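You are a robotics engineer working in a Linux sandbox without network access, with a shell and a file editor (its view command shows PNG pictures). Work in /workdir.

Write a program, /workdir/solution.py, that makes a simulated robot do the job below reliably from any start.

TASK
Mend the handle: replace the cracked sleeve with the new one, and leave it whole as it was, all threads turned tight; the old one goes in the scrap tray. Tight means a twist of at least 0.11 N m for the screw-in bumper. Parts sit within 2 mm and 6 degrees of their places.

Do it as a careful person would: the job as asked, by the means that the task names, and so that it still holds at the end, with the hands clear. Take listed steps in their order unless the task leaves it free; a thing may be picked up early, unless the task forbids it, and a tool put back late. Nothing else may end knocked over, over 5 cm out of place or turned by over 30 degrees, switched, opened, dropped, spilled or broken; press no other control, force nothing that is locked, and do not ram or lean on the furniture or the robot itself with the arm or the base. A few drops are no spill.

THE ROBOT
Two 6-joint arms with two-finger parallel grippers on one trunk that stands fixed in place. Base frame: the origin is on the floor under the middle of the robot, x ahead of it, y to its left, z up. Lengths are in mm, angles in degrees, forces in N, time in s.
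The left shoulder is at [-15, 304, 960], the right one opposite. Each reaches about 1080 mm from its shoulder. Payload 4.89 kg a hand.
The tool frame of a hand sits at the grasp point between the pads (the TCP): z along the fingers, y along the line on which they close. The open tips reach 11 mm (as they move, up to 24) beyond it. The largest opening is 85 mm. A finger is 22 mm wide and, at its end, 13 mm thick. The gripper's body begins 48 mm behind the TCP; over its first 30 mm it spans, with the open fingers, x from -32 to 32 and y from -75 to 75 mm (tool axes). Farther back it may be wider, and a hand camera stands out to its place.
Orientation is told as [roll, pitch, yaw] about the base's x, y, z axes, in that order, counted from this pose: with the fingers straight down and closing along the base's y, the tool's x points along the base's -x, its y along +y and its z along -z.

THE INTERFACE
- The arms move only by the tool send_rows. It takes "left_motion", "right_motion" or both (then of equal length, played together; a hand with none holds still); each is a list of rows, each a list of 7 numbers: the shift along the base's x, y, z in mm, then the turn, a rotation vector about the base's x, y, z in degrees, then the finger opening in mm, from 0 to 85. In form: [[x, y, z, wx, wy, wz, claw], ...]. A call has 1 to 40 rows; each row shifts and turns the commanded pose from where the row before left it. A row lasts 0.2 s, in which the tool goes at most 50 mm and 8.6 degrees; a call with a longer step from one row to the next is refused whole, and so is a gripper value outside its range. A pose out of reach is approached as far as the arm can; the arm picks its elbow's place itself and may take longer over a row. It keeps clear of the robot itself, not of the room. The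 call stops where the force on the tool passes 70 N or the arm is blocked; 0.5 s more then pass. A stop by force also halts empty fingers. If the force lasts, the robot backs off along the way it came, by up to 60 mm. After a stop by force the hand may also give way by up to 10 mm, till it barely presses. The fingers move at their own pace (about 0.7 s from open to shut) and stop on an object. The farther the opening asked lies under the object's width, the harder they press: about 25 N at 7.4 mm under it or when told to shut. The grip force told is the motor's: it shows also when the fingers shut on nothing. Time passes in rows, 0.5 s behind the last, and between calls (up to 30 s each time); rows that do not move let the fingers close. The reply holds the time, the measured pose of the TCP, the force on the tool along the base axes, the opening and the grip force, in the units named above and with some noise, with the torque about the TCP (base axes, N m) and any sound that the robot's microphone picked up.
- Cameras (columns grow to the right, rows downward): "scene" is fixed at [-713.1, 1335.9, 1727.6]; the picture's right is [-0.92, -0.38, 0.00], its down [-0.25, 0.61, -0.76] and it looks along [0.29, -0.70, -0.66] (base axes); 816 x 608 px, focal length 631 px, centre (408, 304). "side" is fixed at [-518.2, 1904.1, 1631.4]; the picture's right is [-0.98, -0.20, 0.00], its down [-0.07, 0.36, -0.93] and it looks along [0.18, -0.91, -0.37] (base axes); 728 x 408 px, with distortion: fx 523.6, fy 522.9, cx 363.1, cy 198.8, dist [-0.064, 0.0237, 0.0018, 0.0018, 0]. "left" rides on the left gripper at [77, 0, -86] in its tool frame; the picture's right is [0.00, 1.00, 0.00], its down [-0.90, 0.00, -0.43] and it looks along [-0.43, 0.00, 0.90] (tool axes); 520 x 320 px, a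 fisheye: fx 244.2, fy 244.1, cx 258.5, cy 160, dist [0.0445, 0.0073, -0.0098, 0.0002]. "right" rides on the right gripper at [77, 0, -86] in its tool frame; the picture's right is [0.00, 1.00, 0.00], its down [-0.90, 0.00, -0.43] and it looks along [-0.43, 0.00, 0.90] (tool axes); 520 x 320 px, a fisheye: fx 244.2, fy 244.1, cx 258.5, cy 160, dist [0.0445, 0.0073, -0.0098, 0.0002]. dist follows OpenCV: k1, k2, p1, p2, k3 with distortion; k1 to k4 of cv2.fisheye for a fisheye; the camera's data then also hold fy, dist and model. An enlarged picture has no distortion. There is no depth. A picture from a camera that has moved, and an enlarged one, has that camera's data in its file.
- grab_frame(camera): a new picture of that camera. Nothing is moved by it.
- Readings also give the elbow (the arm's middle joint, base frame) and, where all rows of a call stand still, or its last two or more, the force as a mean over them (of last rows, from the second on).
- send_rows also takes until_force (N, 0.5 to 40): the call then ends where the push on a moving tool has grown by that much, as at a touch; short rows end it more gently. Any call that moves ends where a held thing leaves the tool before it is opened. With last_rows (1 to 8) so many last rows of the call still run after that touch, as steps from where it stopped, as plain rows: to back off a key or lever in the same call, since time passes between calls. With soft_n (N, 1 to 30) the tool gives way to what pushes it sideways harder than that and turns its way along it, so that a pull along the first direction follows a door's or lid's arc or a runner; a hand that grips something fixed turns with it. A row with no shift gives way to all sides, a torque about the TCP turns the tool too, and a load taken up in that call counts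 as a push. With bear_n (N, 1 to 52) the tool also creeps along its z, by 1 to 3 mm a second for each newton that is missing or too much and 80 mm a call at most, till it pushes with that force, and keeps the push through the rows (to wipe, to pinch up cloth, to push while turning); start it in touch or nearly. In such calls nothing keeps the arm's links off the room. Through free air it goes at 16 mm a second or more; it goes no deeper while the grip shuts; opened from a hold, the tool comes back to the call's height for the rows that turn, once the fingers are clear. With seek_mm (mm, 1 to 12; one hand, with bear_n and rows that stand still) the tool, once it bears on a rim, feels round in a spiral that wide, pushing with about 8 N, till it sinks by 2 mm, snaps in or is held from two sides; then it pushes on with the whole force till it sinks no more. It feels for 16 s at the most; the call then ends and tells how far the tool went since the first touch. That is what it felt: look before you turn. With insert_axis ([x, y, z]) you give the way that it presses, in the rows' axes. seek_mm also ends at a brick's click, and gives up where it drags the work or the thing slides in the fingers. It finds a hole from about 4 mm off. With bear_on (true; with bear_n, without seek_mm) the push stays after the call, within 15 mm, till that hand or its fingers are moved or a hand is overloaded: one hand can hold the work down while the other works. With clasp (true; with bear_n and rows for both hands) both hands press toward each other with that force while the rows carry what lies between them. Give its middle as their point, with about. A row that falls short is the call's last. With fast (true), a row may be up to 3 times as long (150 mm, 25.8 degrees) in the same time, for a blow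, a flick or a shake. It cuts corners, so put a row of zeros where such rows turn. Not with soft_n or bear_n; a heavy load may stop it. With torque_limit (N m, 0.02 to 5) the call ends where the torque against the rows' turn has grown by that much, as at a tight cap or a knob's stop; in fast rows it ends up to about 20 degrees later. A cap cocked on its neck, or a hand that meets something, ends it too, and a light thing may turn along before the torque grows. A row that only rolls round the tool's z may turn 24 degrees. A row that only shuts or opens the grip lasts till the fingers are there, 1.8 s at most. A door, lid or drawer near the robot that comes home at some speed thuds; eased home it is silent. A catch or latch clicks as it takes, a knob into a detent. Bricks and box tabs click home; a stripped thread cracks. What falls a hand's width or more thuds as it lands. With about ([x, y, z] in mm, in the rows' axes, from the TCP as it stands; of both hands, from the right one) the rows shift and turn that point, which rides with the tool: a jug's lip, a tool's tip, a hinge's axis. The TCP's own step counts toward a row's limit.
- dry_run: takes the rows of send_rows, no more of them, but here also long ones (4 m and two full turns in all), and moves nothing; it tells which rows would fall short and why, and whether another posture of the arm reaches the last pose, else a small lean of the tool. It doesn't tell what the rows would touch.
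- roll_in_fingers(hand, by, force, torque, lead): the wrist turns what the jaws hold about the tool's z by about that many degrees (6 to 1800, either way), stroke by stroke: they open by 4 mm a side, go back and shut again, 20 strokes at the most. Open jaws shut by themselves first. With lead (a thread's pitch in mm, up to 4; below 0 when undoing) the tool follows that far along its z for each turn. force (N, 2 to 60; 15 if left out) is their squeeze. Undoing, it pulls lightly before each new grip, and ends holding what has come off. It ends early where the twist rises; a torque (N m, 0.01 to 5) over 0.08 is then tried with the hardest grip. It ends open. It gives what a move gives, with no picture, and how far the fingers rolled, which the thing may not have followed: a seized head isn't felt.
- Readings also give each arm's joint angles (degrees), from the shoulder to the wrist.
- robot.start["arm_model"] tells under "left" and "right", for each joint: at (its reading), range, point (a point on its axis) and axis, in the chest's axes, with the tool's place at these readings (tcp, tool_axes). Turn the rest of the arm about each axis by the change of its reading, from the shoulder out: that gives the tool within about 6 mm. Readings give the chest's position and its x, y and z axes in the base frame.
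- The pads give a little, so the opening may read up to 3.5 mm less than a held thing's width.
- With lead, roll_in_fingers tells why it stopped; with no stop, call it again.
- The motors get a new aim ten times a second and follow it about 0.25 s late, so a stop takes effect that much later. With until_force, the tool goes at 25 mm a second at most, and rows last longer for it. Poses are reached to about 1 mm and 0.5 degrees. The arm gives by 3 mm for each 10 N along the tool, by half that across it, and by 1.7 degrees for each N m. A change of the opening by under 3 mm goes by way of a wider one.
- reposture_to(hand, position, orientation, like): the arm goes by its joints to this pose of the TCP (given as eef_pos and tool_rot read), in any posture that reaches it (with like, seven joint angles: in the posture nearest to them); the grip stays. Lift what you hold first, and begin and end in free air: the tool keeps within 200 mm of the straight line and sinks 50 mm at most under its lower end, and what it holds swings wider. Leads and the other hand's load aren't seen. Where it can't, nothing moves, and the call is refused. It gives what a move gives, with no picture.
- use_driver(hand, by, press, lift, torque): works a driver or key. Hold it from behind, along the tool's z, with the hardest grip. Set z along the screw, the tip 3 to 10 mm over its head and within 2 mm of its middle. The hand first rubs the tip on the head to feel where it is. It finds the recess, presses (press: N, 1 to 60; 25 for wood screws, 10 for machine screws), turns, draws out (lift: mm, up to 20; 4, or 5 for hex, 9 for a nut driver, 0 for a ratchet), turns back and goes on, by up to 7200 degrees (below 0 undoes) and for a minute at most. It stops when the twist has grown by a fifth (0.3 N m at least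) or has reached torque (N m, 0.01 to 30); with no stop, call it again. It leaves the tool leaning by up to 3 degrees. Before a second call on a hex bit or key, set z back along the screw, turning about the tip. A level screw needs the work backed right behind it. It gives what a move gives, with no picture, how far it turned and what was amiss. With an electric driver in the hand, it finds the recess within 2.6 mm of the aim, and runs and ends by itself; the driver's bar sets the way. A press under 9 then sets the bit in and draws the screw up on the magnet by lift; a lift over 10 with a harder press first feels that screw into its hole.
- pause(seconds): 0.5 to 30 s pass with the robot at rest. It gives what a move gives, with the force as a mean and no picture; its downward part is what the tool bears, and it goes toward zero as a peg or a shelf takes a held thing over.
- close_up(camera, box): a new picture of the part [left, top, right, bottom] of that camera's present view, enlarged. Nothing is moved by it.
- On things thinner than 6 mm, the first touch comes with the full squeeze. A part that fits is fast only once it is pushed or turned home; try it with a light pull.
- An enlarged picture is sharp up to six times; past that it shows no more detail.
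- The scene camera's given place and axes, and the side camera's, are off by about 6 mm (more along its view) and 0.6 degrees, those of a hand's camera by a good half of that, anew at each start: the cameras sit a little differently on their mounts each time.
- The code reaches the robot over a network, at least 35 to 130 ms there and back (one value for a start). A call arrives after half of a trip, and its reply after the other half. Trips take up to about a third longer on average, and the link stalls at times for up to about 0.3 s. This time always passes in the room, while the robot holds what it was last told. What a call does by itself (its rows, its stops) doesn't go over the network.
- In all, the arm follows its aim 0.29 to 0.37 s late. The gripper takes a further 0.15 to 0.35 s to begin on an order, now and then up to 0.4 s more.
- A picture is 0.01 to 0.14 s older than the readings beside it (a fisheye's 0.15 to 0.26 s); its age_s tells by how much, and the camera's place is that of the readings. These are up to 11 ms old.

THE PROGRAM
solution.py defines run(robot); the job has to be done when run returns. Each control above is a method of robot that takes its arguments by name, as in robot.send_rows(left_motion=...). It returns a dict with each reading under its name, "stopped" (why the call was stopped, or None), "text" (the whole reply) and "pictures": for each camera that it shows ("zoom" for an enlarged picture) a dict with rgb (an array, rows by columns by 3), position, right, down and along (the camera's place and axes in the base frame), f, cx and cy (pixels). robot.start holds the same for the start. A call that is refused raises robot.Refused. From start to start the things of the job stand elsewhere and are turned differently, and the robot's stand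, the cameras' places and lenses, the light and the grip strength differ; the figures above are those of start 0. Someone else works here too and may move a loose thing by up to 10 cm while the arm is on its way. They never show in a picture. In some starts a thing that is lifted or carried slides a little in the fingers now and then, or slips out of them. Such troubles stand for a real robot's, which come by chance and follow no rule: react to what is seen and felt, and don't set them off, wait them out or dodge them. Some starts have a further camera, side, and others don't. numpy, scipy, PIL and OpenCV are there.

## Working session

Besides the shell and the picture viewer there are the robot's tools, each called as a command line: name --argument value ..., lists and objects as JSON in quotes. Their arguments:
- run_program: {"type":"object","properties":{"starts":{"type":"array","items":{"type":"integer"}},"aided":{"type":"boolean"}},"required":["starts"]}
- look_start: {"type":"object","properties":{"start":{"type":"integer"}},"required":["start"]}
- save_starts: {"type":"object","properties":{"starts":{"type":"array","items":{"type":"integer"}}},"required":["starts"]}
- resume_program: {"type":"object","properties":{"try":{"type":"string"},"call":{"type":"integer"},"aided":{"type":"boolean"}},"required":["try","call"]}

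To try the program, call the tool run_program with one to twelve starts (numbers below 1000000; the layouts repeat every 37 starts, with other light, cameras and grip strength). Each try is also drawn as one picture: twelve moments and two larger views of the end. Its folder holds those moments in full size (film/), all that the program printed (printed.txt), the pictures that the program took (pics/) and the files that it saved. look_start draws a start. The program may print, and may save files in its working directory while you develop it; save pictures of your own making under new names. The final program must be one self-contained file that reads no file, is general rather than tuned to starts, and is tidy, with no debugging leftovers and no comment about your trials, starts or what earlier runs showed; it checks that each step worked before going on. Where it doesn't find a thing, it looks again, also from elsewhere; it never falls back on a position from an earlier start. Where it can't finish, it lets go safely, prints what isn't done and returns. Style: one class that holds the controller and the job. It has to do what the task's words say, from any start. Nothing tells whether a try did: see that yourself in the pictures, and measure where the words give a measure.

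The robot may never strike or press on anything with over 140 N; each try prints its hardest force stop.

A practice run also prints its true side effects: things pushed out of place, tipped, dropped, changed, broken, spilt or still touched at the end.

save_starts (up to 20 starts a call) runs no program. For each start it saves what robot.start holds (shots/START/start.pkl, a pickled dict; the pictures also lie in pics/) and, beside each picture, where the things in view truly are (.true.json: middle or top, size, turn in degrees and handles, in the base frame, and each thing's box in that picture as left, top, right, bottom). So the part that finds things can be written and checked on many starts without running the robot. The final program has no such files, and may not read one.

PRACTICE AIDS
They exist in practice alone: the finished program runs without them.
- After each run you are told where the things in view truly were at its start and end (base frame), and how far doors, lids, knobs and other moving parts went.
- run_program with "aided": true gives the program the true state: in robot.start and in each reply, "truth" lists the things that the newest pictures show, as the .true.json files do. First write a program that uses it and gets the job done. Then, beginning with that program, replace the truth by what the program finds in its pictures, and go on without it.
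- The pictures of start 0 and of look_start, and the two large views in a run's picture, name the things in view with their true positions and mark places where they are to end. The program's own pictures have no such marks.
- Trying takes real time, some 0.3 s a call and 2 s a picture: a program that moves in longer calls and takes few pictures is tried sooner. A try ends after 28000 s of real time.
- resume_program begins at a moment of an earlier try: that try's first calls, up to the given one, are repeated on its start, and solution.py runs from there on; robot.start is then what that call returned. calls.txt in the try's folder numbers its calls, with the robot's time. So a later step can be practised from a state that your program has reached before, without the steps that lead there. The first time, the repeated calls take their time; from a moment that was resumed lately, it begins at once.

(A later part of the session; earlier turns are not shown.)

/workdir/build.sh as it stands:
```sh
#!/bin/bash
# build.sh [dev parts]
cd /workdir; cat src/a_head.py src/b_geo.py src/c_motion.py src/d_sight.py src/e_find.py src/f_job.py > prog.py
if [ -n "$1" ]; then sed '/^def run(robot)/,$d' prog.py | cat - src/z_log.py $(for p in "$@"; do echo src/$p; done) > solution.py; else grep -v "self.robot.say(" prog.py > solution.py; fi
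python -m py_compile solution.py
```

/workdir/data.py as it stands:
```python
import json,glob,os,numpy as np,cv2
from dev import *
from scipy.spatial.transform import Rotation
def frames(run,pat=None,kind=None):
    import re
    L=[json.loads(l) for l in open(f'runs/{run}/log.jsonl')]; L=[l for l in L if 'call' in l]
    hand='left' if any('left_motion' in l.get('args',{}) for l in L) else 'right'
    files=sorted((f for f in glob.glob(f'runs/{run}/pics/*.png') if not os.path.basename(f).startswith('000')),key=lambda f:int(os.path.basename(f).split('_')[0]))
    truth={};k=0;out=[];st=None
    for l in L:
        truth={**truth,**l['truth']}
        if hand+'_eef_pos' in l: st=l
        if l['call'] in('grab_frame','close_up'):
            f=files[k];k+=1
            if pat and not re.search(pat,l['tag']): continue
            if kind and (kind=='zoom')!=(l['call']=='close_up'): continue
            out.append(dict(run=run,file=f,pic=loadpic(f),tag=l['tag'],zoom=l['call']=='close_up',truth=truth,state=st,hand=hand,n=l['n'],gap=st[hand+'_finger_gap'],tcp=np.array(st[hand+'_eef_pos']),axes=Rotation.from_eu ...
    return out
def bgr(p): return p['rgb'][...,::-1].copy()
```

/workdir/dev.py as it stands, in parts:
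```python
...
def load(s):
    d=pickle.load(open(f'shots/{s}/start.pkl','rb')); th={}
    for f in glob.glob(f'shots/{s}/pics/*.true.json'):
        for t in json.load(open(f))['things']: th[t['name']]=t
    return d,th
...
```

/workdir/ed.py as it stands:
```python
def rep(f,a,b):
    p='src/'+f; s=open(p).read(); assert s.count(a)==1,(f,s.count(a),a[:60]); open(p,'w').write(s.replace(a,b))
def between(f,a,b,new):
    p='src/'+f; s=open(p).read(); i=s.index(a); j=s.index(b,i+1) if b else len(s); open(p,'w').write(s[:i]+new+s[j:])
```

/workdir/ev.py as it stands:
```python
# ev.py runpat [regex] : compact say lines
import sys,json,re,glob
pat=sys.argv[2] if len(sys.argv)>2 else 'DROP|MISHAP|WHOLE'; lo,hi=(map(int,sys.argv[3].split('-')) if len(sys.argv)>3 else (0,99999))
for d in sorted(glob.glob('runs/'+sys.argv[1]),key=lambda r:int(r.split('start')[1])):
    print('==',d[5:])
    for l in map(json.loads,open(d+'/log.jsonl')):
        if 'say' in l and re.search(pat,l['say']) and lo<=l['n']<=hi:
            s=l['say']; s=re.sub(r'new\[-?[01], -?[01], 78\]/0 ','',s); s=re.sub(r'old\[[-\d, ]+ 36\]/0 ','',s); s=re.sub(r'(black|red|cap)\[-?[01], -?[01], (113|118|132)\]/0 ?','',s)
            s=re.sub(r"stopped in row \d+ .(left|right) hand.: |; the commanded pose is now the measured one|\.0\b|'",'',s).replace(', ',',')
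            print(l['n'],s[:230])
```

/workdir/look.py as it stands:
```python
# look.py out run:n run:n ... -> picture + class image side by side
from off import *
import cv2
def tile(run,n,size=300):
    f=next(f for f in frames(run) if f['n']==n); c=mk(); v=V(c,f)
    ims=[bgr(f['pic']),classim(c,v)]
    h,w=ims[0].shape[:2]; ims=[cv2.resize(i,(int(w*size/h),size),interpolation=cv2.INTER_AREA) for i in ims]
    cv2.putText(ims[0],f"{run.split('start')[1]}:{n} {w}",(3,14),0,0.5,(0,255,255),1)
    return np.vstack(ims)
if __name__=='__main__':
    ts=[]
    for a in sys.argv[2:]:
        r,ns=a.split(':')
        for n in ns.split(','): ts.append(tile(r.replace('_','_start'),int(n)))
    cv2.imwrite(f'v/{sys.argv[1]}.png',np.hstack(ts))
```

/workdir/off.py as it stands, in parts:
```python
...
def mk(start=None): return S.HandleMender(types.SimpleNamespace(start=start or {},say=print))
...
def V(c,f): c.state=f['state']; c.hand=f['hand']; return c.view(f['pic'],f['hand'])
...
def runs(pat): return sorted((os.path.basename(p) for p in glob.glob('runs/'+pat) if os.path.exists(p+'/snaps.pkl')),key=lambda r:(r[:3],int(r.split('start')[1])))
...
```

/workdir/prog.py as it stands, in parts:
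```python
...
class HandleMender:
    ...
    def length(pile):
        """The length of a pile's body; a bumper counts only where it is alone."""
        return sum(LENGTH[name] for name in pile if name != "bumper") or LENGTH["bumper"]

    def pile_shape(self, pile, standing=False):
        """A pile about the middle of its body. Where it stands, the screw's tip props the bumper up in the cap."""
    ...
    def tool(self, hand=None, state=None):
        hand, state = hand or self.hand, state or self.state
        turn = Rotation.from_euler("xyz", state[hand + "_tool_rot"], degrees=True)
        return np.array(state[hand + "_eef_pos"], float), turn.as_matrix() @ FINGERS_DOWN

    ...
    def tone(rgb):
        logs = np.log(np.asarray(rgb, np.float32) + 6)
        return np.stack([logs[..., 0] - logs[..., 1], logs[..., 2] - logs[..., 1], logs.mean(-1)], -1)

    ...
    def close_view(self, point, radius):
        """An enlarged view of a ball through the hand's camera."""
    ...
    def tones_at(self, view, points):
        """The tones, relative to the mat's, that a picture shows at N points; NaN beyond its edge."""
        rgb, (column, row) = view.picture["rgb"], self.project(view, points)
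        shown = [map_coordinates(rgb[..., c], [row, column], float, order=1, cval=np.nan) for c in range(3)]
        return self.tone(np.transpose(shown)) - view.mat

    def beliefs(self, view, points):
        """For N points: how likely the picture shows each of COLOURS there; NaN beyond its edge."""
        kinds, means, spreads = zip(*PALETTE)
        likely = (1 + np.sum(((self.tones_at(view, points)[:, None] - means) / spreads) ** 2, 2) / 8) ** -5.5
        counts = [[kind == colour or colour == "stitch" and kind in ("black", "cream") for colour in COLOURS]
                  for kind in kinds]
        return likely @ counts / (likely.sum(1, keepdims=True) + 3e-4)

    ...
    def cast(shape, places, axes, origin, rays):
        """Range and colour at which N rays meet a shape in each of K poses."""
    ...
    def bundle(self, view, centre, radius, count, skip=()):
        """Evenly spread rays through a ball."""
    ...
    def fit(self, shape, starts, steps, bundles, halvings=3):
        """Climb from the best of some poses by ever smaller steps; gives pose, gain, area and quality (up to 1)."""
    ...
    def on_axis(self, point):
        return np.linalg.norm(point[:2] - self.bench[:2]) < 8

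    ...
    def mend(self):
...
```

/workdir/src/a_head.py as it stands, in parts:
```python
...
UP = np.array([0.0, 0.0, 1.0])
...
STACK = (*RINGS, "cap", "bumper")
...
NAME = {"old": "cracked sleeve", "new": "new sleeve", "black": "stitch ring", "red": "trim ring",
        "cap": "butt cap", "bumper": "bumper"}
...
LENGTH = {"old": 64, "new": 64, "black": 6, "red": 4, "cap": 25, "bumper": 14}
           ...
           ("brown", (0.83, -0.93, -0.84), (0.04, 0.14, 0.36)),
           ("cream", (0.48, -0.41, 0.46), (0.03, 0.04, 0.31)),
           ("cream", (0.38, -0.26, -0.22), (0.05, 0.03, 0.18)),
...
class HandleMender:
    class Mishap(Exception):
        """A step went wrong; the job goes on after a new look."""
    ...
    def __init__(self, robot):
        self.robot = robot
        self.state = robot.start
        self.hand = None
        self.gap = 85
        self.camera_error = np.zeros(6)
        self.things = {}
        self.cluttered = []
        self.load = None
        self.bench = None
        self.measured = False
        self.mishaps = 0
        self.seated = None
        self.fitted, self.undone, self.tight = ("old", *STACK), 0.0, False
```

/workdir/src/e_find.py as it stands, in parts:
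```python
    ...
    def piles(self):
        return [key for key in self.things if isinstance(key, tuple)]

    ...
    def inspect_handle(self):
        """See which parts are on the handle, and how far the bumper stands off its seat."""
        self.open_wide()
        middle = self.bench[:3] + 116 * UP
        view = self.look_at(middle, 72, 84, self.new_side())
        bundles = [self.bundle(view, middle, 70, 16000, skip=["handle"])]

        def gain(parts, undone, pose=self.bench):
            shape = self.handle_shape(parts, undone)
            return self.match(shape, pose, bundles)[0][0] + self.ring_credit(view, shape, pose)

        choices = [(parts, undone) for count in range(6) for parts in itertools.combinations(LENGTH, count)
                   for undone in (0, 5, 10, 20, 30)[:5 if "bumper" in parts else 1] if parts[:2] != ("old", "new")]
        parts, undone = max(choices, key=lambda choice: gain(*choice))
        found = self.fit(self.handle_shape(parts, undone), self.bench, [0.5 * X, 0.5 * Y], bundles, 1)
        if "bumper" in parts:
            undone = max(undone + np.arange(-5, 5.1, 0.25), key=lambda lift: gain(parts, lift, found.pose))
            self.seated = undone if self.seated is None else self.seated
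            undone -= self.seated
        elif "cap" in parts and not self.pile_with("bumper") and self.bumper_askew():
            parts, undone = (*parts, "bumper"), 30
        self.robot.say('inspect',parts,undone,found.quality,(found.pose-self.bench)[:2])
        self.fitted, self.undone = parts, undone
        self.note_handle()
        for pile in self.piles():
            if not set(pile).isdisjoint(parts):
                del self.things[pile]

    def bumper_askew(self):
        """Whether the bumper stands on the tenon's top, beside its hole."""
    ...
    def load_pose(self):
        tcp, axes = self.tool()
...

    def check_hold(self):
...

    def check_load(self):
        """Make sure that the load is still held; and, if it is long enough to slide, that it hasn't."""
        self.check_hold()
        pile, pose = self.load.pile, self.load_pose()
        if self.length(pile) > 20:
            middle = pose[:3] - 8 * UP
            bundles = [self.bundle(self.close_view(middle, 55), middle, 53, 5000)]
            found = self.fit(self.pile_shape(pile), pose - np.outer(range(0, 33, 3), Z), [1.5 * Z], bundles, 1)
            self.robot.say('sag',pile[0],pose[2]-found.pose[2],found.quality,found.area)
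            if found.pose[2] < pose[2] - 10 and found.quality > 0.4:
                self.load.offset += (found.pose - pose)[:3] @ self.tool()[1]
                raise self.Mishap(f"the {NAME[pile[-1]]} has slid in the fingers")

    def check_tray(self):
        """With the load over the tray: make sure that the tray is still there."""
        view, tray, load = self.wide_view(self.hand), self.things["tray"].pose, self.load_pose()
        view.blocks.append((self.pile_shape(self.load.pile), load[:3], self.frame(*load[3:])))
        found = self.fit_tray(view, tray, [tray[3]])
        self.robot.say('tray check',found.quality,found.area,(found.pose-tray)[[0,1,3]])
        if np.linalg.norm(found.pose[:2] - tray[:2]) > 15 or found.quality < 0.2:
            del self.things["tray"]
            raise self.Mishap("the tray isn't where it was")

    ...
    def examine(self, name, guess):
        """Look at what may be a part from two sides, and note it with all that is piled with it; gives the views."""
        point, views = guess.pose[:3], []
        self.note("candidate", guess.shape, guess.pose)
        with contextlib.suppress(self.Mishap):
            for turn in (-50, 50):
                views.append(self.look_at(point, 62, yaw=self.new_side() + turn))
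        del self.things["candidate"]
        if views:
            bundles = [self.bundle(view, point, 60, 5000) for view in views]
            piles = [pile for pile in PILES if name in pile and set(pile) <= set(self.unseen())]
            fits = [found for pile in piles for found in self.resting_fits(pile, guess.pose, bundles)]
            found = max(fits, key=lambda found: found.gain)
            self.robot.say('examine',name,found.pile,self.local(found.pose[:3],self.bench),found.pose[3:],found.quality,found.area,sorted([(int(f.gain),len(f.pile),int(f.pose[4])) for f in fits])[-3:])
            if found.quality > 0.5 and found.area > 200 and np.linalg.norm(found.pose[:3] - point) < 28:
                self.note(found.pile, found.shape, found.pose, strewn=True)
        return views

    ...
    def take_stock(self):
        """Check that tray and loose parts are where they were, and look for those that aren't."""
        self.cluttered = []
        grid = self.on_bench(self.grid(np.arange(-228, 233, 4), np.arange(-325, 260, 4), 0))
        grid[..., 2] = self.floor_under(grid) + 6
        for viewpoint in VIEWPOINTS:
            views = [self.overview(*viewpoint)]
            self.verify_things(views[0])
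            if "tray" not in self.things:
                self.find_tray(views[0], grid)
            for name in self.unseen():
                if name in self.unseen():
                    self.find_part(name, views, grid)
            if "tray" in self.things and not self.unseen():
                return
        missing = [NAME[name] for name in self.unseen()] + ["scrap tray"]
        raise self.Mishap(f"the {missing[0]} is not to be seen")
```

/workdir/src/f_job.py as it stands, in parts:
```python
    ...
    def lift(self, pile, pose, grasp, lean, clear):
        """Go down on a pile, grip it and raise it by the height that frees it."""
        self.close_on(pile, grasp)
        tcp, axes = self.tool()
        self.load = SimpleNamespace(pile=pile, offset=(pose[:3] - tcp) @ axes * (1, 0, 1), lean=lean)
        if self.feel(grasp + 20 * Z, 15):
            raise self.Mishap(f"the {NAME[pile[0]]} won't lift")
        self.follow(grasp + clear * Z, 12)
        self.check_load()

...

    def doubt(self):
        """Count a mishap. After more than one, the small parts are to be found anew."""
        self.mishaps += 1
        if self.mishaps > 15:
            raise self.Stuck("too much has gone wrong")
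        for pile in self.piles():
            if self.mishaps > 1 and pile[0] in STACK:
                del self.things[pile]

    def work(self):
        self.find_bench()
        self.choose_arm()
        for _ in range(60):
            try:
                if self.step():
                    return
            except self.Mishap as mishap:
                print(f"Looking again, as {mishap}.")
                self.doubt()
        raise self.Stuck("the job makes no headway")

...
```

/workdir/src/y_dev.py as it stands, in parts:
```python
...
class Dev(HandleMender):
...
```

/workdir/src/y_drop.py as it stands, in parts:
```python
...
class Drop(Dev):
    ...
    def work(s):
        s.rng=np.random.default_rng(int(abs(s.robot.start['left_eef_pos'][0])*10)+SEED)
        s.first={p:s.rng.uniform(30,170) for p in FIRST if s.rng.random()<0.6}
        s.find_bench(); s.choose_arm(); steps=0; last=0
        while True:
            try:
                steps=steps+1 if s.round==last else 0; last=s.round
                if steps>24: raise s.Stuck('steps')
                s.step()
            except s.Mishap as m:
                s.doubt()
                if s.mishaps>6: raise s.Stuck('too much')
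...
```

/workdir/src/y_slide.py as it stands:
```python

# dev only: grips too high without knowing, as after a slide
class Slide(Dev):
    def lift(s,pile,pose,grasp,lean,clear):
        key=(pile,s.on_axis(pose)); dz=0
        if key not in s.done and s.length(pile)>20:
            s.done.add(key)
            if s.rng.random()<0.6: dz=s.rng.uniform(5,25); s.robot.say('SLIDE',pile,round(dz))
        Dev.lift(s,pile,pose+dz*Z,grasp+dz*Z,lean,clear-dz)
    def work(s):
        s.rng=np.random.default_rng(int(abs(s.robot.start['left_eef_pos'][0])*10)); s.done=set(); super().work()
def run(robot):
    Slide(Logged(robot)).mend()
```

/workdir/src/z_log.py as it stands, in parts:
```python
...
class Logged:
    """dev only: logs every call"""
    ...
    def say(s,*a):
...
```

run_program --starts '[0,1,7,10,18,23]' --aided true

```text
start 0: the program ran to its end; ended at 502 s after 230 calls; force stops 0; side effects: none; picture: runs/024_start0/film.png
truly, at the start (base frame, mm): sleeve middle [824.0, -313.0, 772.0], turned -81.0 degrees; black stitch ring middle [733.0, -310.0, 853.0], turned -90.0 degrees; cream butt cap middle [733.0, -310.0, 872.0], turned -90.0 degrees; screw-in bumper middle [733.0, -310.0, 875.0], turned -90.0 degrees; cracked sleeve middle [733.0, -310.0, 818.0], turned -90.0 degrees; scrap tray top [763.0, -450.0, 744.0], turned -90.0 degrees; nickel joint pin middle [603.0, -71.0, 788.0], turned -90.0 degrees; brass joint ring middle [603.0, -17.0, 760.0], turned -90.0 degrees; black joint ring middle [603.0, 37.0, 760.0], turned -90.0 degrees; red joint protector middle [603.0, -125.0, 774.0], turned -90.0 degrees; cream joint collar middle [603.0, 91.0, 766.0], turned -90.0 degrees; joint parts board middle [603.0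, 10.0, 755.0], turned -90.0 degrees; purple stitch ring middle [603.0, 145.0, 761.0], turned -90.0 degrees
truly, at the end (base frame, mm): sleeve middle [733.0, -310.0, 818.0], turned -81.0 degrees; black stitch ring middle [733.0, -310.0, 853.0], turned -85.0 degrees; red trim ring middle [733.0, -310.0, 858.0], turned -88.0 degrees; cream butt cap middle [733.0, -310.0, 872.0], turned -90.0 degrees; screw-in bumper middle [733.0, -310.0, 875.0], turned 135.0 degrees; cracked sleeve middle [763.0, -450.0, 776.0], turned 1.0 degrees; scrap tray top [763.0, -450.0, 744.0], turned -90.0 degrees; scrap tray middle [763.0, -450.0, 754.0], turned -90.0 degrees; red joint protector middle [603.0, -125.0, 774.0], turned -90.0 degrees; handle leaflet middle [964.0, -412.0, 873.0], turned -90.0 degrees; nickel joint pin middle [603.0, -71.0, 788.0], turned -90.0 degrees; brass joint ring middle [603.0, -17.0, 760.0], turned -90.0 degrees; black joint ring middle [603.0, 37.0, 760.0], turned -90.0 degrees; cream joint collar middle [603.0, 91.0, 766.0], turned -90.0 degrees; joint parts board middle [603.0, 10.0, 755.0], turned -90.0 degrees; purple stitch ring middle [603.0, 145.0, 761.0], turned -90.0 degrees
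Looking again, as the stitch ring slipped out of the fingers.
The handle is mended and the cracked sleeve is in the tray.

start 1: the program ran to its end; ended at 877 s after 382 calls; force stops 0; side effects: none; picture: runs/024_start1/film.png
truly, at the start (base frame, mm): sleeve middle [852.0, 138.0, 772.0], turned -81.0 degrees; cream butt cap middle [844.0, 264.0, 872.0], turned -45.0 degrees; screw-in bumper middle [844.0, 264.0, 875.0], turned -45.0 degrees; cracked sleeve middle [844.0, 264.0, 818.0], turned -45.0 degrees; scrap tray top [964.0, 186.0, 744.0], turned -45.0 degrees; nickel joint pin middle [583.0, 341.0, 788.0], turned -45.0 degrees; cream joint collar middle [468.0, 455.0, 766.0], turned -45.0 degrees; black joint ring middle [506.0, 417.0, 760.0], turned -45.0 degrees; brass joint ring middle [544.0, 379.0, 760.0], turned -45.0 degrees; red joint protector middle [621.0, 303.0, 774.0], turned -45.0 degrees; joint parts board middle [525.0, 398.0, 755.0], turned -45.0 degrees; purple stitch ring middle [430.0, 494.0, 761.0], turned -45.0 degrees
truly, at the end (base frame, mm): sleeve middle [844.0, 264.0, 818.0], turned -79.0 degrees; black stitch ring middle [844.0, 264.0, 853.0], turned -30.0 degrees; red trim ring middle [844.0, 264.0, 858.0], turned -30.0 degrees; cream butt cap middle [844.0, 264.0, 872.0], turned -90.0 degrees; screw-in bumper middle [844.0, 264.0, 875.0], turned 127.0 degrees; cracked sleeve middle [966.0, 185.0, 776.0], turned -31.0 degrees; scrap tray top [964.0, 186.0, 744.0], turned -45.0 degrees; scrap tray middle [964.0, 186.0, 754.0], turned -45.0 degrees; red joint protector middle [621.0, 303.0, 774.0], turned -45.0 degrees; nickel joint pin middle [583.0, 341.0, 788.0], turned -45.0 degrees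; handle leaflet middle [1104.0, 370.0, 873.0], turned -47.0 degrees; brass joint ring middle [544.0, 379.0, 760.0], turned -45.0 degrees
Looking again, as the bumper has slid in the fingers.
Looking again, as the cracked sleeve has slid in the fingers.
Looking again, as something lies where the load was to go.
Looking again, as the cracked sleeve is not to be seen.
The handle is mended and the cracked sleeve is in the tray.

start 7: the program ran to its end; ended at 455 s after 211 calls; force stops 0; side effects: none; picture: runs/024_start7/film.png
truly, at the start (base frame, mm): sleeve middle [1045.0, 297.0, 772.0], turned 123.0 degrees; cream butt cap middle [879.0, 299.0, 872.0], turned -45.0 degrees; screw-in bumper middle [879.0, 299.0, 875.0], turned -45.0 degrees; cracked sleeve middle [879.0, 299.0, 818.0], turned -45.0 degrees; scrap tray top [882.0, 76.0, 744.0], turned 120.0 degrees; cream joint collar middle [503.0, 491.0, 766.0], turned -45.0 degrees; black joint ring middle [542.0, 453.0, 760.0], turned -45.0 degrees; nickel joint pin middle [618.0, 376.0, 788.0], turned -45.0 degrees; purple stitch ring middle [465.0, 529.0, 761.0], turned -45.0 degrees; brass joint ring middle [580.0, 414.0, 760.0], turned -45.0 degrees; joint parts board middle [561.0, 433.0, 755.0], turned -45.0 degrees; red joint protector middle [656.0, 338.0, 774.0], turned -45.0 degrees; blue chalk box middle [402.0, 628.0, 751.0], turned -37.0 degrees
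truly, at the end (base frame, mm): sleeve middle [879.0, 299.0, 818.0], turned 129.0 degrees; black stitch ring middle [879.0, 299.0, 853.0], turned -44.0 degrees; red trim ring middle [879.0, 299.0, 858.0], turned -44.0 degrees; cream butt cap middle [879.0, 299.0, 872.0], turned -44.0 degrees; screw-in bumper middle [879.0, 299.0, 875.0], turned 178.0 degrees; cracked sleeve middle [883.0, 75.0, 776.0], turned -44.0 degrees; scrap tray top [882.0, 76.0, 744.0], turned 120.0 degrees; scrap tray middle [882.0, 76.0, 754.0], turned 120.0 degrees; red joint protector middle [656.0, 338.0, 774.0], turned -45.0 degrees; nickel joint pin middle [618.0, 376.0, 788.0], turned -45.0 degrees; handle leaflet middle [1147.0, 433.0, 873.0], turned -45.0 degrees; brass joint ring middle [580.0, 414.0, 760.0], turned -45.0 degrees
The handle is mended and the cracked sleeve is in the tray.

start 10: the program ran to its end; ended at 485 s after 224 calls; force stops 0; side effects: none; picture: runs/024_start10/film.png
truly, at the start (base frame, mm): sleeve middle [804.0, 224.0, 772.0], turned 87.0 degrees; black stitch ring middle [808.0, 370.0, 853.0], turned -45.0 degrees; cream butt cap middle [808.0, 370.0, 872.0], turned -45.0 degrees; screw-in bumper middle [808.0, 370.0, 875.0], turned -45.0 degrees; cracked sleeve middle [808.0, 370.0, 818.0], turned -45.0 degrees; scrap tray top [928.0, 292.0, 744.0], turned -45.0 degrees; nickel joint pin middle [547.0, 447.0, 788.0], turned -45.0 degrees; cream joint collar middle [433.0, 561.0, 766.0], turned -45.0 degrees; black joint ring middle [471.0, 523.0, 760.0], turned -45.0 degrees; brass joint ring middle [509.0, 485.0, 760.0], turned -45.0 degrees; purple stitch ring middle [395.0, 600.0, 761.0], turned -45.0 degrees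; joint parts board middle [490.0, 504.0, 755.0], turned -45.0 degrees; red joint protector middle [585.0, 409.0, 774.0], turned -45.0 degrees; blue chalk box middle [331.0, 699.0, 751.0], turned -37.0 degrees; green tip tin middle [398.0, 766.0, 748.0], turned -51.0 degrees; pin joint leaflet middle [772.0, 807.0, 873.0], turned -45.0 degrees
truly, at the end (base frame, mm): sleeve middle [808.0, 370.0, 818.0], turned 85.0 degrees; black stitch ring middle [808.0, 370.0, 853.0], turned -43.0 degrees; red trim ring middle [808.0, 370.0, 858.0], turned -43.0 degrees; cream butt cap middle [808.0, 370.0, 872.0], turned -38.0 degrees; screw-in bumper middle [808.0, 370.0, 875.0], turned -177.0 degrees; cracked sleeve middle [929.0, 291.0, 776.0], turned -40.0 degrees; scrap tray top [928.0, 292.0, 744.0], turned -45.0 degrees; scrap tray middle [928.0, 292.0, 754.0], turned -45.0 degrees; red joint protector middle [585.0, 409.0, 774.0], turned -45.0 degrees; nickel joint pin middle [547.0, 447.0, 788.0], turned -45.0 degrees; handle leaflet middle [1076.0, 485.0, 873.0], turned -44.0 degrees; brass joint ring middle [509.0, 485.0, 760.0], turned -45.0 degrees
Looking again, as the new sleeve has slid in the fingers.
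The handle is mended and the cracked sleeve is in the tray.

start 18: the program ran to its end; ended at 915 s after 413 calls; force stops 0; side effects: none; picture: runs/024_start18/film.png
truly, at the start (base frame, mm): sleeve middle [724.0, 206.0, 772.0], turned 143.0 degrees; black stitch ring middle [737.0, 370.0, 853.0], turned -45.0 degrees; cream butt cap middle [737.0, 370.0, 872.0], turned -45.0 degrees; screw-in bumper middle [737.0, 370.0, 875.0], turned -45.0 degrees; cracked sleeve middle [737.0, 370.0, 818.0], turned -45.0 degrees; scrap tray top [818.0, 250.0, 744.0], turned -135.0 degrees; nickel joint pin middle [477.0, 447.0, 788.0], turned -45.0 degrees; red joint protector middle [515.0, 409.0, 774.0], turned -45.0 degrees; brass joint ring middle [438.0, 485.0, 760.0], turned -45.0 degrees; black joint ring middle [400.0, 523.0, 760.0], turned -45.0 degrees; joint parts board middle [419.0, 504.0, 755.0], turned -45.0 degrees; cream joint collar middle [362.0, 562.0, 766.0], turned -45.0 degrees; purple stitch ring middle [324.0, 600.0, 761.0], turned -45.0 degrees
truly, at the end (base frame, mm): sleeve middle [737.0, 370.0, 818.0], turned 142.0 degrees; black stitch ring middle [738.0, 370.0, 853.0], turned -42.0 degrees; red trim ring middle [738.0, 370.0, 858.0], turned -41.0 degrees; cream butt cap middle [738.0, 370.0, 872.0], turned -42.0 degrees; screw-in bumper middle [737.0, 370.0, 875.0], turned 167.0 degrees; cracked sleeve middle [818.0, 248.0, 776.0], turned -43.0 degrees; scrap tray top [818.0, 250.0, 744.0], turned -135.0 degrees; scrap tray middle [818.0, 250.0, 754.0], turned -135.0 degrees; red joint protector middle [515.0, 409.0, 774.0], turned -45.0 degrees; nickel joint pin middle [477.0, 447.0, 788.0], turned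 -45.0 degrees; handle leaflet middle [1019.0, 496.0, 873.0], turned -47.0 degrees; brass joint ring middle [438.0, 485.0, 760.0], turned -45.0 degrees
Looking again, as the new sleeve has slid in the fingers.
Looking again, as the bumper has slid in the fingers.
Looking again, as something lies where the load was to go.
Looking again, as the fingers didn't close on the butt cap.
The handle is mended and the cracked sleeve is in the tray.

start 23: the program ran to its end; ended at 701 s after 315 calls; force stops 0; side effects: none; picture: runs/024_start23/film.png
truly, at the start (base frame, mm): sleeve middle [593.0, -322.0, 772.0], turned 136.0 degrees; black stitch ring middle [733.0, -360.0, 853.0], turned -90.0 degrees; cream butt cap middle [733.0, -360.0, 872.0], turned -90.0 degrees; screw-in bumper middle [733.0, -360.0, 875.0], turned -90.0 degrees; cracked sleeve middle [733.0, -360.0, 818.0], turned -90.0 degrees; scrap tray top [725.0, -499.0, 744.0], turned 71.0 degrees; cream joint collar middle [603.0, 41.0, 766.0], turned -90.0 degrees; nickel joint pin middle [603.0, -121.0, 788.0], turned -90.0 degrees; black joint ring middle [603.0, -13.0, 760.0], turned -90.0 degrees; brass joint ring middle [603.0, -67.0, 760.0], turned -90.0 degrees; purple stitch ring middle [603.0, 95.0, 761.0], turned -90.0 degrees; joint parts board middle [603.0, -40.0, 755.0], turned -90.0 degrees; red joint protector middle [603.0, -175.0, 774.0], turned -90.0 degrees; blue chalk box middle [628.0, 210.0, 751.0], turned -82.0 degrees
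truly, at the end (base frame, mm): sleeve middle [733.0, -360.0, 818.0], turned 134.0 degrees; black stitch ring middle [733.0, -360.0, 853.0], turned -81.0 degrees; red trim ring middle [733.0, -360.0, 858.0], turned -82.0 degrees; cream butt cap middle [733.0, -360.0, 872.0], turned -74.0 degrees; screw-in bumper middle [733.0, -360.0, 875.0], turned 141.0 degrees; cracked sleeve middle [724.0, -500.0, 776.0], turned 1.0 degrees; scrap tray top [725.0, -499.0, 744.0], turned 72.0 degrees; scrap tray middle [725.0, -499.0, 754.0], turned 72.0 degrees; red joint protector middle [603.0, -175.0, 774.0], turned -90.0 degrees; nickel joint pin middle [603.0, -121.0, 788.0], turned -90.0 degrees; cream joint collar middle [603.0, 41.0, 766.0], turned -90.0 degrees; black joint ring middle [603.0, -13.0, 760.0], turned -90.0 degrees; handle leaflet middle [1019.0, -465.0, 873.0], turned -91.0 degrees; brass joint ring middle [603.0, -67.0, 760.0], turned -90.0 degrees; purple stitch ring middle [603.0, 95.0, 761.0], turned -90.0 degrees; joint parts board middle [603.0, -40.0, 755.0], turned -90.0 degrees
Looking again, as the bumper has slid in the fingers.
Looking again, as the stitch ring won't go onto the handle.
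The handle is mended and the cracked sleeve is in the tray.
```

```bash
cd /workdir; python ev.py '024*' 'SLIDE|MISHAP|^sag|set down' | cut -c1-170 | awk '{ if ($2=="sag" && $4<6 && $4>-6) next; if ($2=="set" && $4<3 && $4>-3) next; print }'
```

```text
== 024_start0
137 SLIDE (black,red,cap,bumper) 22
147 MISHAP lift the stitch ring slipped out of the fingers tcp [-116,-20,68] 25.9 black[-118,-20,3]/0 red[-118,-20,8]/0 cap[-118,-20,22]/0 bumper[-117,-20,31]/1
== 024_start1
65 SLIDE (black,red,cap,bumper) 12
72 sag black 12.75 0.72 1413.72
72 MISHAP lift the bumper has slid in the fingers tcp [0,-0,181] 29.8 new[-82,-95,32]/0 old[1,0,78]/0 cap[0,-1,166]/0 bumper[1,0,169]/0
78 set down -8.77
108 SLIDE (old,) 12
115 sag old 14.25 0.72 1828.48
115 MISHAP lift the cracked sleeve has slid in the fingers tcp [-0,-0,210] 29.9 new[-82,-95,32]/0 old[1,0,178]/0 black[-158,-139,3]/0 red[-158,-139,8]/0 cap[-121,-1,12]/0
119 MISHAP set_down something lies where the load was to go tcp [-120,2,115] 29.9 new[-82,-95,32]/0 old[-118,-1,83]/0 black[-158,-139,3]/0 red[-158,-139,8]/0 cap[-121,-1,
164 MISHAP take_stock the cracked sleeve is not to be seen tcp [-112,50,117] 85.3 new[-82,-95,32]/0 old[-118,80,32]/0 black[-158,-139,3]/0 red[-158,-139,8]/0 cap[-125,27,
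266 SLIDE (cap,bumper) 7
273 sag cap 7.5 0.8 1380.19
275 sag cap 9 0.76 1346.65
277 set down 7.63
== 024_start7
== 024_start10
108 SLIDE (new,) 12
117 sag new 15 0.91 1643.17
117 MISHAP lift the new sleeve has slid in the fingers tcp [-106,-100,97] 30.6 new[-109,-99,64]/0 black[-120,1,3]/0 red[-120,1,8]/0 cap[-120,1,22]/0 bumper[-120,1,26]/0
== 024_start18
78 sag black 6 0.79 1593.75
80 sag black 6 0.8 1593.75
99 sag old 6.75 0.77 1913.2
101 sag old 6 0.67 1923.79
113 SLIDE (new,) 8
120 sag new 16.5 0.89 1648.46
120 MISHAP lift the new sleeve has slid in the fingers tcp [-124,-105,99] 30.2 new[-126,-105,70]/0 black[-120,0,3]/0 red[-120,0,8]/0 cap[-120,0,22]/0 bumper[-120,0,26]/0
125 set down -8.6
174 SLIDE (black,red,cap,bumper) 5
181 sag black 9.75 0.73 1523.15
183 sag black 7.5 0.64 1567.27
238 SLIDE (red,cap,bumper) 22
245 sag red 19.5 0.71 1154.28
245 MISHAP lift the bumper has slid in the fingers tcp [-2,1,182] 31 black[-121,1,3]/0 red[-1,1,112]/0 cap[-1,-1,158]/0 bumper[0,0,160]/0
250 MISHAP set_down something lies where the load was to go tcp [-120,-19,93] 31 black[-121,1,3]/0 red[-1,1,112]/0 cap[-121,-20,70]/0 bumper[-120,-19,72]/0
255 set down -7.86
332 SLIDE (cap,bumper) 23
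339 MISHAP lift the fingers didnt close on the butt cap tcp [98,-99,49] 25.7 cap[99,-100,12]/0 bumper[99,-100,26]/1
== 024_start23
65 SLIDE (black,red,cap,bumper) 20
72 sag black 18 0.74 1306.06
72 MISHAP lift the bumper has slid in the fingers tcp [0,-0,181] 30.6 new[-140,36,32]/0 old[0,-1,78]/0 cap[0,1,159]/0 bumper[0,0,162]/1
78 set down -8.5
199 MISHAP put_on the stitch ring wont go onto the handle tcp [-0,-2,174] 30.6 black[0,-1,154]/21 red[1,-2,158]/21 cap[99,-39,12]/0 bumper[99,-40,26]/0
204 set down 5.1
```

```bash
cd /workdir; python ev.py '024_start1' 'guess old|examine|verify' 120-185 | cut -c1-150 | head -30;  python showlog.py 024_start1 . oc 119-128 | cut -c1-200
```

```text
== 024_start1
131 verify tray 0.88 13200.58 [0,0]
131 verify (new,) 0.97 1386.86 [-2,-1]
131 guess old [-118.83,82.27,32] [0,0] 0.04 1515.5
131 guess old [60.57,3.77,62] [0,0] 0 28.27
131 guess old [65.05,3.77,62] [0,0] 0 16.96
131 guess old [67.4,6.6,62] [0,0] 0 0
135 examine cap (cap,bumper) [-126.12,27.71,15.5] [330,90] 0.63 2497.19 [(1170,1,180),(1263,1,90),(1580,2,90)]
139 examine red (black,red) [-158.23,-138.53,5] [0,0] 0.66 1375.26 [(767,1,90),(811,1,0),(903,2,0)]
141 verify tray 0.92 13696.79 [1,1]
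141 verify (new,) 0.88 209.94 [1,2]
141 verify (cap,bumper) 0 0 [0,0]
141 verify (black,red) 0 0 [0,0]
141 guess old [18.38,41.95,45.5] [162,90] 0.07 33.93
141 guess old [16.24,41.95,45.5] [171,90] 0.01 33.93
141 guess old [33.46,34.88,62] [0,0] 0 11.31
143 verify tray 0.92 12265.41 [1,-4]
143 verify (new,) 0.97 1768.56 [-1,-1]
143 verify (cap,bumper) 0.86 1265.98 [2,1]
143 verify (black,red) 0.71 706.15 [0,-1]
143 guess old [-118.23,78.65,32] [0,0] 0.57 1639.91
147 examine old (old,) [-119.29,81.12,32] [0,0] 0.48 3904.12 [(453,1,90),(1875,1,0)]
147 guess old [190.98,-143.78,32] [0,0] 0.3 192.27
151 examine old (old,) [186.03,-133.17,32] [0,0] 0.15 2501.71 [(205,1,90),(382,1,0)]
151 guess old [187.6,-130.7,32] [0,0] 0.15 316.67
151 guess old [189.48,-134.94,32] [0,0] 0.2 226.19
153 verify tray 0.82 13804.94 [0,-3]
153 verify (new,) 0.9 1234.17 [0,-2]
153 verify (cap,bumper) 0.67 1304.15 [1,0]
153 verify (black,red) 0.79 604.36 [1,-3]
119 set_down clos box=[200, 66, 311, 177] |o 760,179,823 |c 758,177,752
  # 119 spot [335.06] [2137.64]
  # 119 MISHAP set_down something lies where the load was to go tcp [-120.0, 2.0, 115.0] 29.9 new[-82, -95, 32]/0 old[-118, -1, 83]/0 black[-158, -139, 3]/0 red[-158, -139, 8]/0 cap[-121, -1, 12]/0 bu
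120 empty_hand [2,0,0,0,0,0,0,22] t271 p 757,179.6,854.7 y-1 F -0.4,-0.3,4.6 T0.01 g29.9/36 |o 760,179,823 |c 758,177,752
121 set_down [5,-56.57,56.57,0,-0,0,-0,22] t274 p 700.1,235.2,854.3 y-1 F -0.6,-0.4,-0.1 T0 g29.9/35.9 |o 702,236,822 |c 736,194,755 t90
122 set_down clos box=[159, 79, 352, 272] |o 702,236,822 |c 736,194,755 t90
  # 122 sag old -2.25 0.77 2215.01
  # 122 ERR load old [1.37, -0.77, 0.84] tilt 0
123 set_down clos box=[201, 67, 312, 178] |o 702,236,822 |c 736,194,755 t90
  # 123 spot [73.86] [2104.72]
124 set_down [22,0.2,-0.07,-57.68,-0,0,0,22] until_force=3 t278 p 701,236.1,803.6 y-1 F -0.3,-0.2,0.6 T-0.02 g29.9/35.9 STOP  20 : the force on the tool ;  |o 703,236,772 |c 736,194,755 t90
  # 124 set down -1.75
125 set_down [2,0,0,0,0,0,0,47] t280 p 701,236.1,803.6 y-1 F 0.1,0.1,-1.4 T-0.02 g47/0.1 |o 703,236,772 |c 736,194,755 t90
126 set_down [6,0,0,60,-0.1,0,-0,47] t282 p 699.4,236.9,864.1 y-1 F 0.1,0,-0.4 T-0.01 g47/0 |o 703,236,772 |c 736,194,755 t90
127 inspect_handle [2,0,0,0,0,0,0,85] t284 p 699.4,236.9,864.1 y-1 F 0.5,-1.1,0.4 T0 g85.3/0 |o 703,236,772 |c 736,194,755 t90
128 inspect_handle [17,150.03,-1.09,71.08,7.09,-5.57,105.03,85] t288 p 850.8,235.5,933.7 y104 F 0.2,0.5,-0.5 T0 g85.3/0.1 |o 703,236,772 |c 736,194,755 t90
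```

```bash
cd /workdir; python look.py a 024_1:131,145,147
```

```text
(no output)
```

View /workdir/v/a.png

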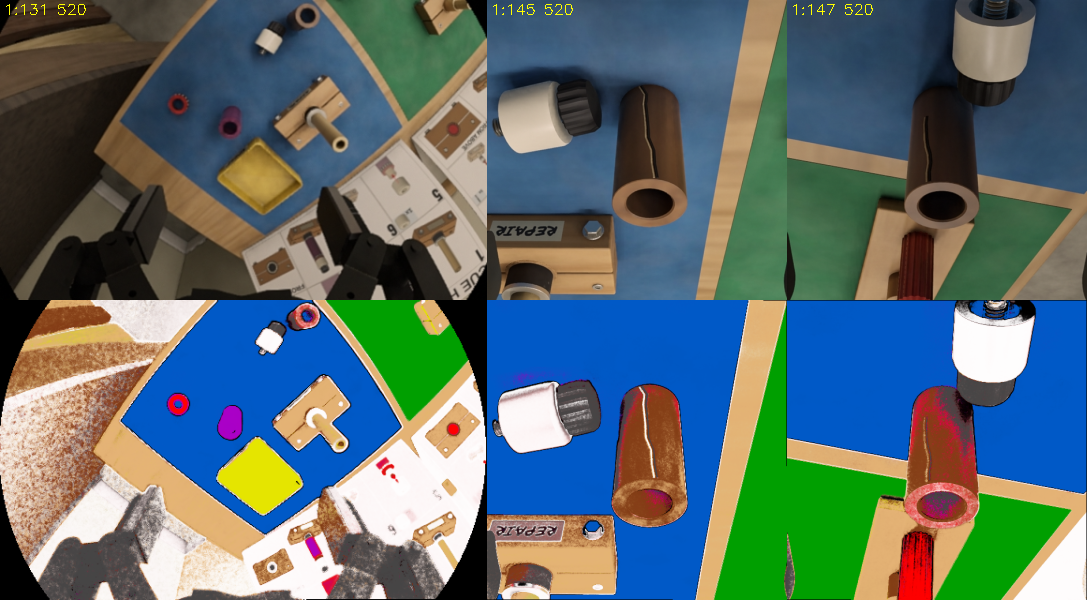

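```bash
cd /workdir; cat > t24.py <<'EOF'
from off import *
T=[]
for run in runs('02[0-4]*'):
    fs=frames(run); 
    for f in fs:
        t=f['truth'].get('cracked sleeve')
        if not t or t.get('tilt') or f['tag'] not in('examine','take_stock','pick_up'): continue
        p=np.array(t['centre'],float)
        if p[2]>774: continue
        c=mk(); v=V(c,f); pose=np.r_[p,0,0]
        b=c.bundle(v,p,36,500); r,_=c.cast([('brown',-30,31,13,0)],p[None],np.eye(3)[None],b.origin,b.rays); ok=r[0]<b.limit
        pts=b.origin+b.rays[ok]*r[0][ok,None]
        if not len(pts): continue
        tn=c.tones_at(v,pts); be=c.beliefs(v,pts); g=~np.isnan(tn[:,0])
        if g.sum()<50: continue
        T.append(tn[g]); print(run[2:],f['n'],f['tag'][:4],np.round(be[g].mean(0)[:9],1)[[2,4,5,6,7,8]],np.median(tn[g],0))
T=np.vstack(T); np.save('v/brown.npy',T)
EOF
python t24.py | awk 'NR%3==0' | head -30
```

```text
4_start1 135 exam [0.  0.1 0.6 0.  0.2 0.1] [ 0.71 -0.46 -0.96]
4_start1 147 exam [0.  0.1 0.5 0.1 0.2 0.1] [ 0.68 -0.45 -0.98]
4_start1 157 exam [0.  0.1 0.5 0.1 0.2 0.2] [ 0.68 -0.44 -0.98]
4_start1 164 exam [0.  0.1 0.5 0.1 0.2 0.2] [ 0.68 -0.44 -0.96]
4_start1 172 exam [0.1 0.  0.8 0.  0.  0. ] [ 0.74 -0.64 -0.23]
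4_start1 184 exam [0.2 0.  0.8 0.  0.  0. ] [ 0.74 -0.66 -0.38]
```

```bash
cd /workdir; cat > t25.py <<'EOF'
from off import *
D=pickle.load(open('tones_018.pkl','rb')); print(type(D), list(D)[:12] if isinstance(D,dict) else len(D))
EOF
python t25.py; tail -12 lab2.py | cut -c1-200
```

```text
<class 'list'> 3052
    for run in runs(sys.argv[1]):
        c,r=last_snap(run); first=None
        for f in r.fs:
            if not f['truth']: continue
            v,lab,rgb=labels(c,f)
            if first is None: first=v.mat
            for l in range(9):
                px=rgb[lab==l]
                if len(px)>3:
                    px=px[rng.permutation(len(px))[:120]]; out.append((run,f['n'],f['zoom'],f['tag'],l,px,v.mat,first))
        print(run,first,end=' ',flush=True)
    pickle.dump(out,open(f'tones_{sys.argv[1][:3]}.pkl','wb'))
```

```bash
cd /workdir; cat > t25.py <<'EOF'
from off import *
D=pickle.load(open('tones_018.pkl','rb')); c=mk()
T={l:np.vstack([c.tone(px)-mat for run,n,z,tag,k,px,mat,f in D if k==l]) for l in range(9)}
T[9]=np.load('v/brown.npy')
def conf(P):
    S.PALETTE=P; out=[]
    for l,t in T.items():
        c.tones_at=lambda v,p:t; out.append(c.beliefs(None,None).mean(0)[:9])
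    return np.array(out)
P=list(S.PALETTE); A=conf(P); print((A*100).round().astype(int))
for e in [("brown",(0.68,-0.42,-1.05),(0.06,0.07,0.3)),("brown",(0.70,-0.40,-1.05),(0.08,0.08,0.3))]:
    B=conf(P+[e]); print(e); print(((B-A)*100).round().astype(int)[:,5], np.diag(((B-A)*100).round().astype(int)))
print(np.percentile(T[9],[5,25,50,75,95],axis=0))
EOF
python t25.py
```

```text
[[99  0  0  0  0  0  0  0  0]
 [ 0 94  5  0  0  0  1  0  0]
 [ 1  0 84  2  0  9  3  0  0]
 [ 1  0  4 90  0  1  2  1  0]
 [ 1  0  0  0 92  0  0  0  5]
 [ 0  0  8  1  0 88  1  1  1]
 [ 0  0  1  0  0  0 90  5  2]
 [ 0  0  1  0  0  0  6 90  2]
 [ 1  0  0  0  9  1  8  5 73]
 [ 1  0  8  0  3 64  3 10  8]]
('brown', (0.68, -0.42, -1.05), (0.06, 0.07, 0.3))
[0 0 0 0 0 1 0 2 1 8] [ 0  0  0  0  0  1  0 -1 -1]
('brown', (0.7, -0.4, -1.05), (0.08, 0.08, 0.3))
[ 0  0  0  0  1  1  0  3  2 10] [ 0  0  0  0  0  1  0 -3 -1]
[[ 0.47 -0.7  -1.69]
 [ 0.64 -0.61 -1.04]
 [ 0.7  -0.53 -0.65]
 [ 0.74 -0.43 -0.24]
 [ 0.8  -0.18  0.33]]
```

```bash
cd /workdir; cat > e.py <<'EOF'
from ed import *
rep('a_head.py','''           ("cream", (0.48, -0.41, 0.46)''','''           ("brown", (0.68, -0.42, -1.05), (0.06, 0.07, 0.30)),
           ("cream", (0.48, -0.41, 0.46)''')
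rep('e_find.py','''            if found.quality > 0.5 and found.area > 200 and np.linalg.norm(found.pose[:3] - point) < 28:
''','''            convincing = found.quality > 0.5 and found.area > 200 or found.gain > 1200
            if convincing and np.linalg.norm(found.pose[:3] - point) < 28:
''')
between('e_find.py','    def check_load(self):','    def check_tray','''    def sag(self):
        """How much lower than reckoned the load is seen to hang; 0 for one too short to slide without falling."""
        pose, middle = self.load_pose(), self.load_pose()[:3] - 8 * UP
        if self.length(self.load.pile) < LENGTH["cap"]:
            return 0
        bundles = [self.bundle(self.close_view(middle, 55), middle, 53, 5000)]
        found = self.fit(self.pile_shape(self.load.pile), pose - np.outer(range(-6, 36, 3), Z), [1.5 * Z], bundles, 1)
        self.robot.say('sag',self.load.pile[0],pose[2]-found.pose[2],found.quality,found.area)
        return pose[2] - found.pose[2]

    def check_load(self):
        """Make sure that the load is still held, and hangs as it did when it was gripped."""
        self.check_hold()
        if (slide := self.sag() - self.load.sag) > 6:
            self.load.offset -= slide * UP @ self.tool()[1]
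            raise self.Mishap(f"the {NAME[self.load.pile[0]]} has slid in the fingers")

''')
rep('f_job.py','''offset=(pose[:3] - tcp) @ axes * (1, 0, 1), lean=lean)
''','''offset=(pose[:3] - tcp) @ axes * (1, 0, 1), lean=lean)
        self.load.sag = self.sag()
''')
rep('f_job.py','''                del self.things[pile]
                if turn:
''','''                self.cluttered.append(self.things.pop(pile).pose[:3])
                if turn:
''')
between('f_job.py','    def doubt(self):','    def work(self):','')
rep('f_job.py','''                self.doubt()
''','''                self.mishaps, self.doubtful = self.mishaps + 1, self.mishaps > 0
                if self.mishaps > 15:
                    break
''')
rep('e_find.py','''        self.cluttered = []
        grid =''','''        for pile in self.piles():
            if self.doubtful and pile[0] in STACK:
                del self.things[pile]
        self.cluttered, self.doubtful = [], False
        grid =''')
rep('e_find.py','''        """Check that tray and loose parts are where they were, and look for those that aren't."""
''','''        """Check that tray and loose parts are where they were, and look for those that aren't.
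        After mishaps have begun to repeat, the small parts are found anew."""
''')
rep('a_head.py','''        self.mishaps = 0
''','''        self.mishaps, self.doubtful = 0, False
''')
EOF
python e.py; sed -i 's/s.doubt()/s.mishaps,s.doubtful=s.mishaps+1,s.mishaps>0/' src/y_drop.py; ./build.sh y_dev.py y_slide.py
```

```text
(no output)
```

```bash
cd /workdir; cat > src/y_slide.py <<'EOF'

# dev only: grips too high without knowing, as after a slide
class Slide(Dev):
    dz=0
    def lift(s,pile,pose,grasp,lean,clear):
        key=(pile,s.on_axis(pose)); dz=0
        if key not in s.done and s.length(pile)>20:
            s.done.add(key)
            if s.rng.random()<0.45: dz=s.rng.uniform(3,21); s.robot.say('SLIDE',pile,round(dz))
        s.dz=dz; Dev.lift(s,pile,pose+dz*Z,grasp+dz*Z,lean,clear-dz)
    def sag(s):
        v=super().sag()-s.dz; s.dz=0; return v
    def work(s):
        s.rng=np.random.default_rng(int(abs(s.robot.start['left_eef_pos'][0])*10)); s.done=set(); super().work()
def run(robot):
    Slide(Logged(robot)).mend()
EOF
./build.sh y_dev.py y_slide.py
```

```text
(no output)
```

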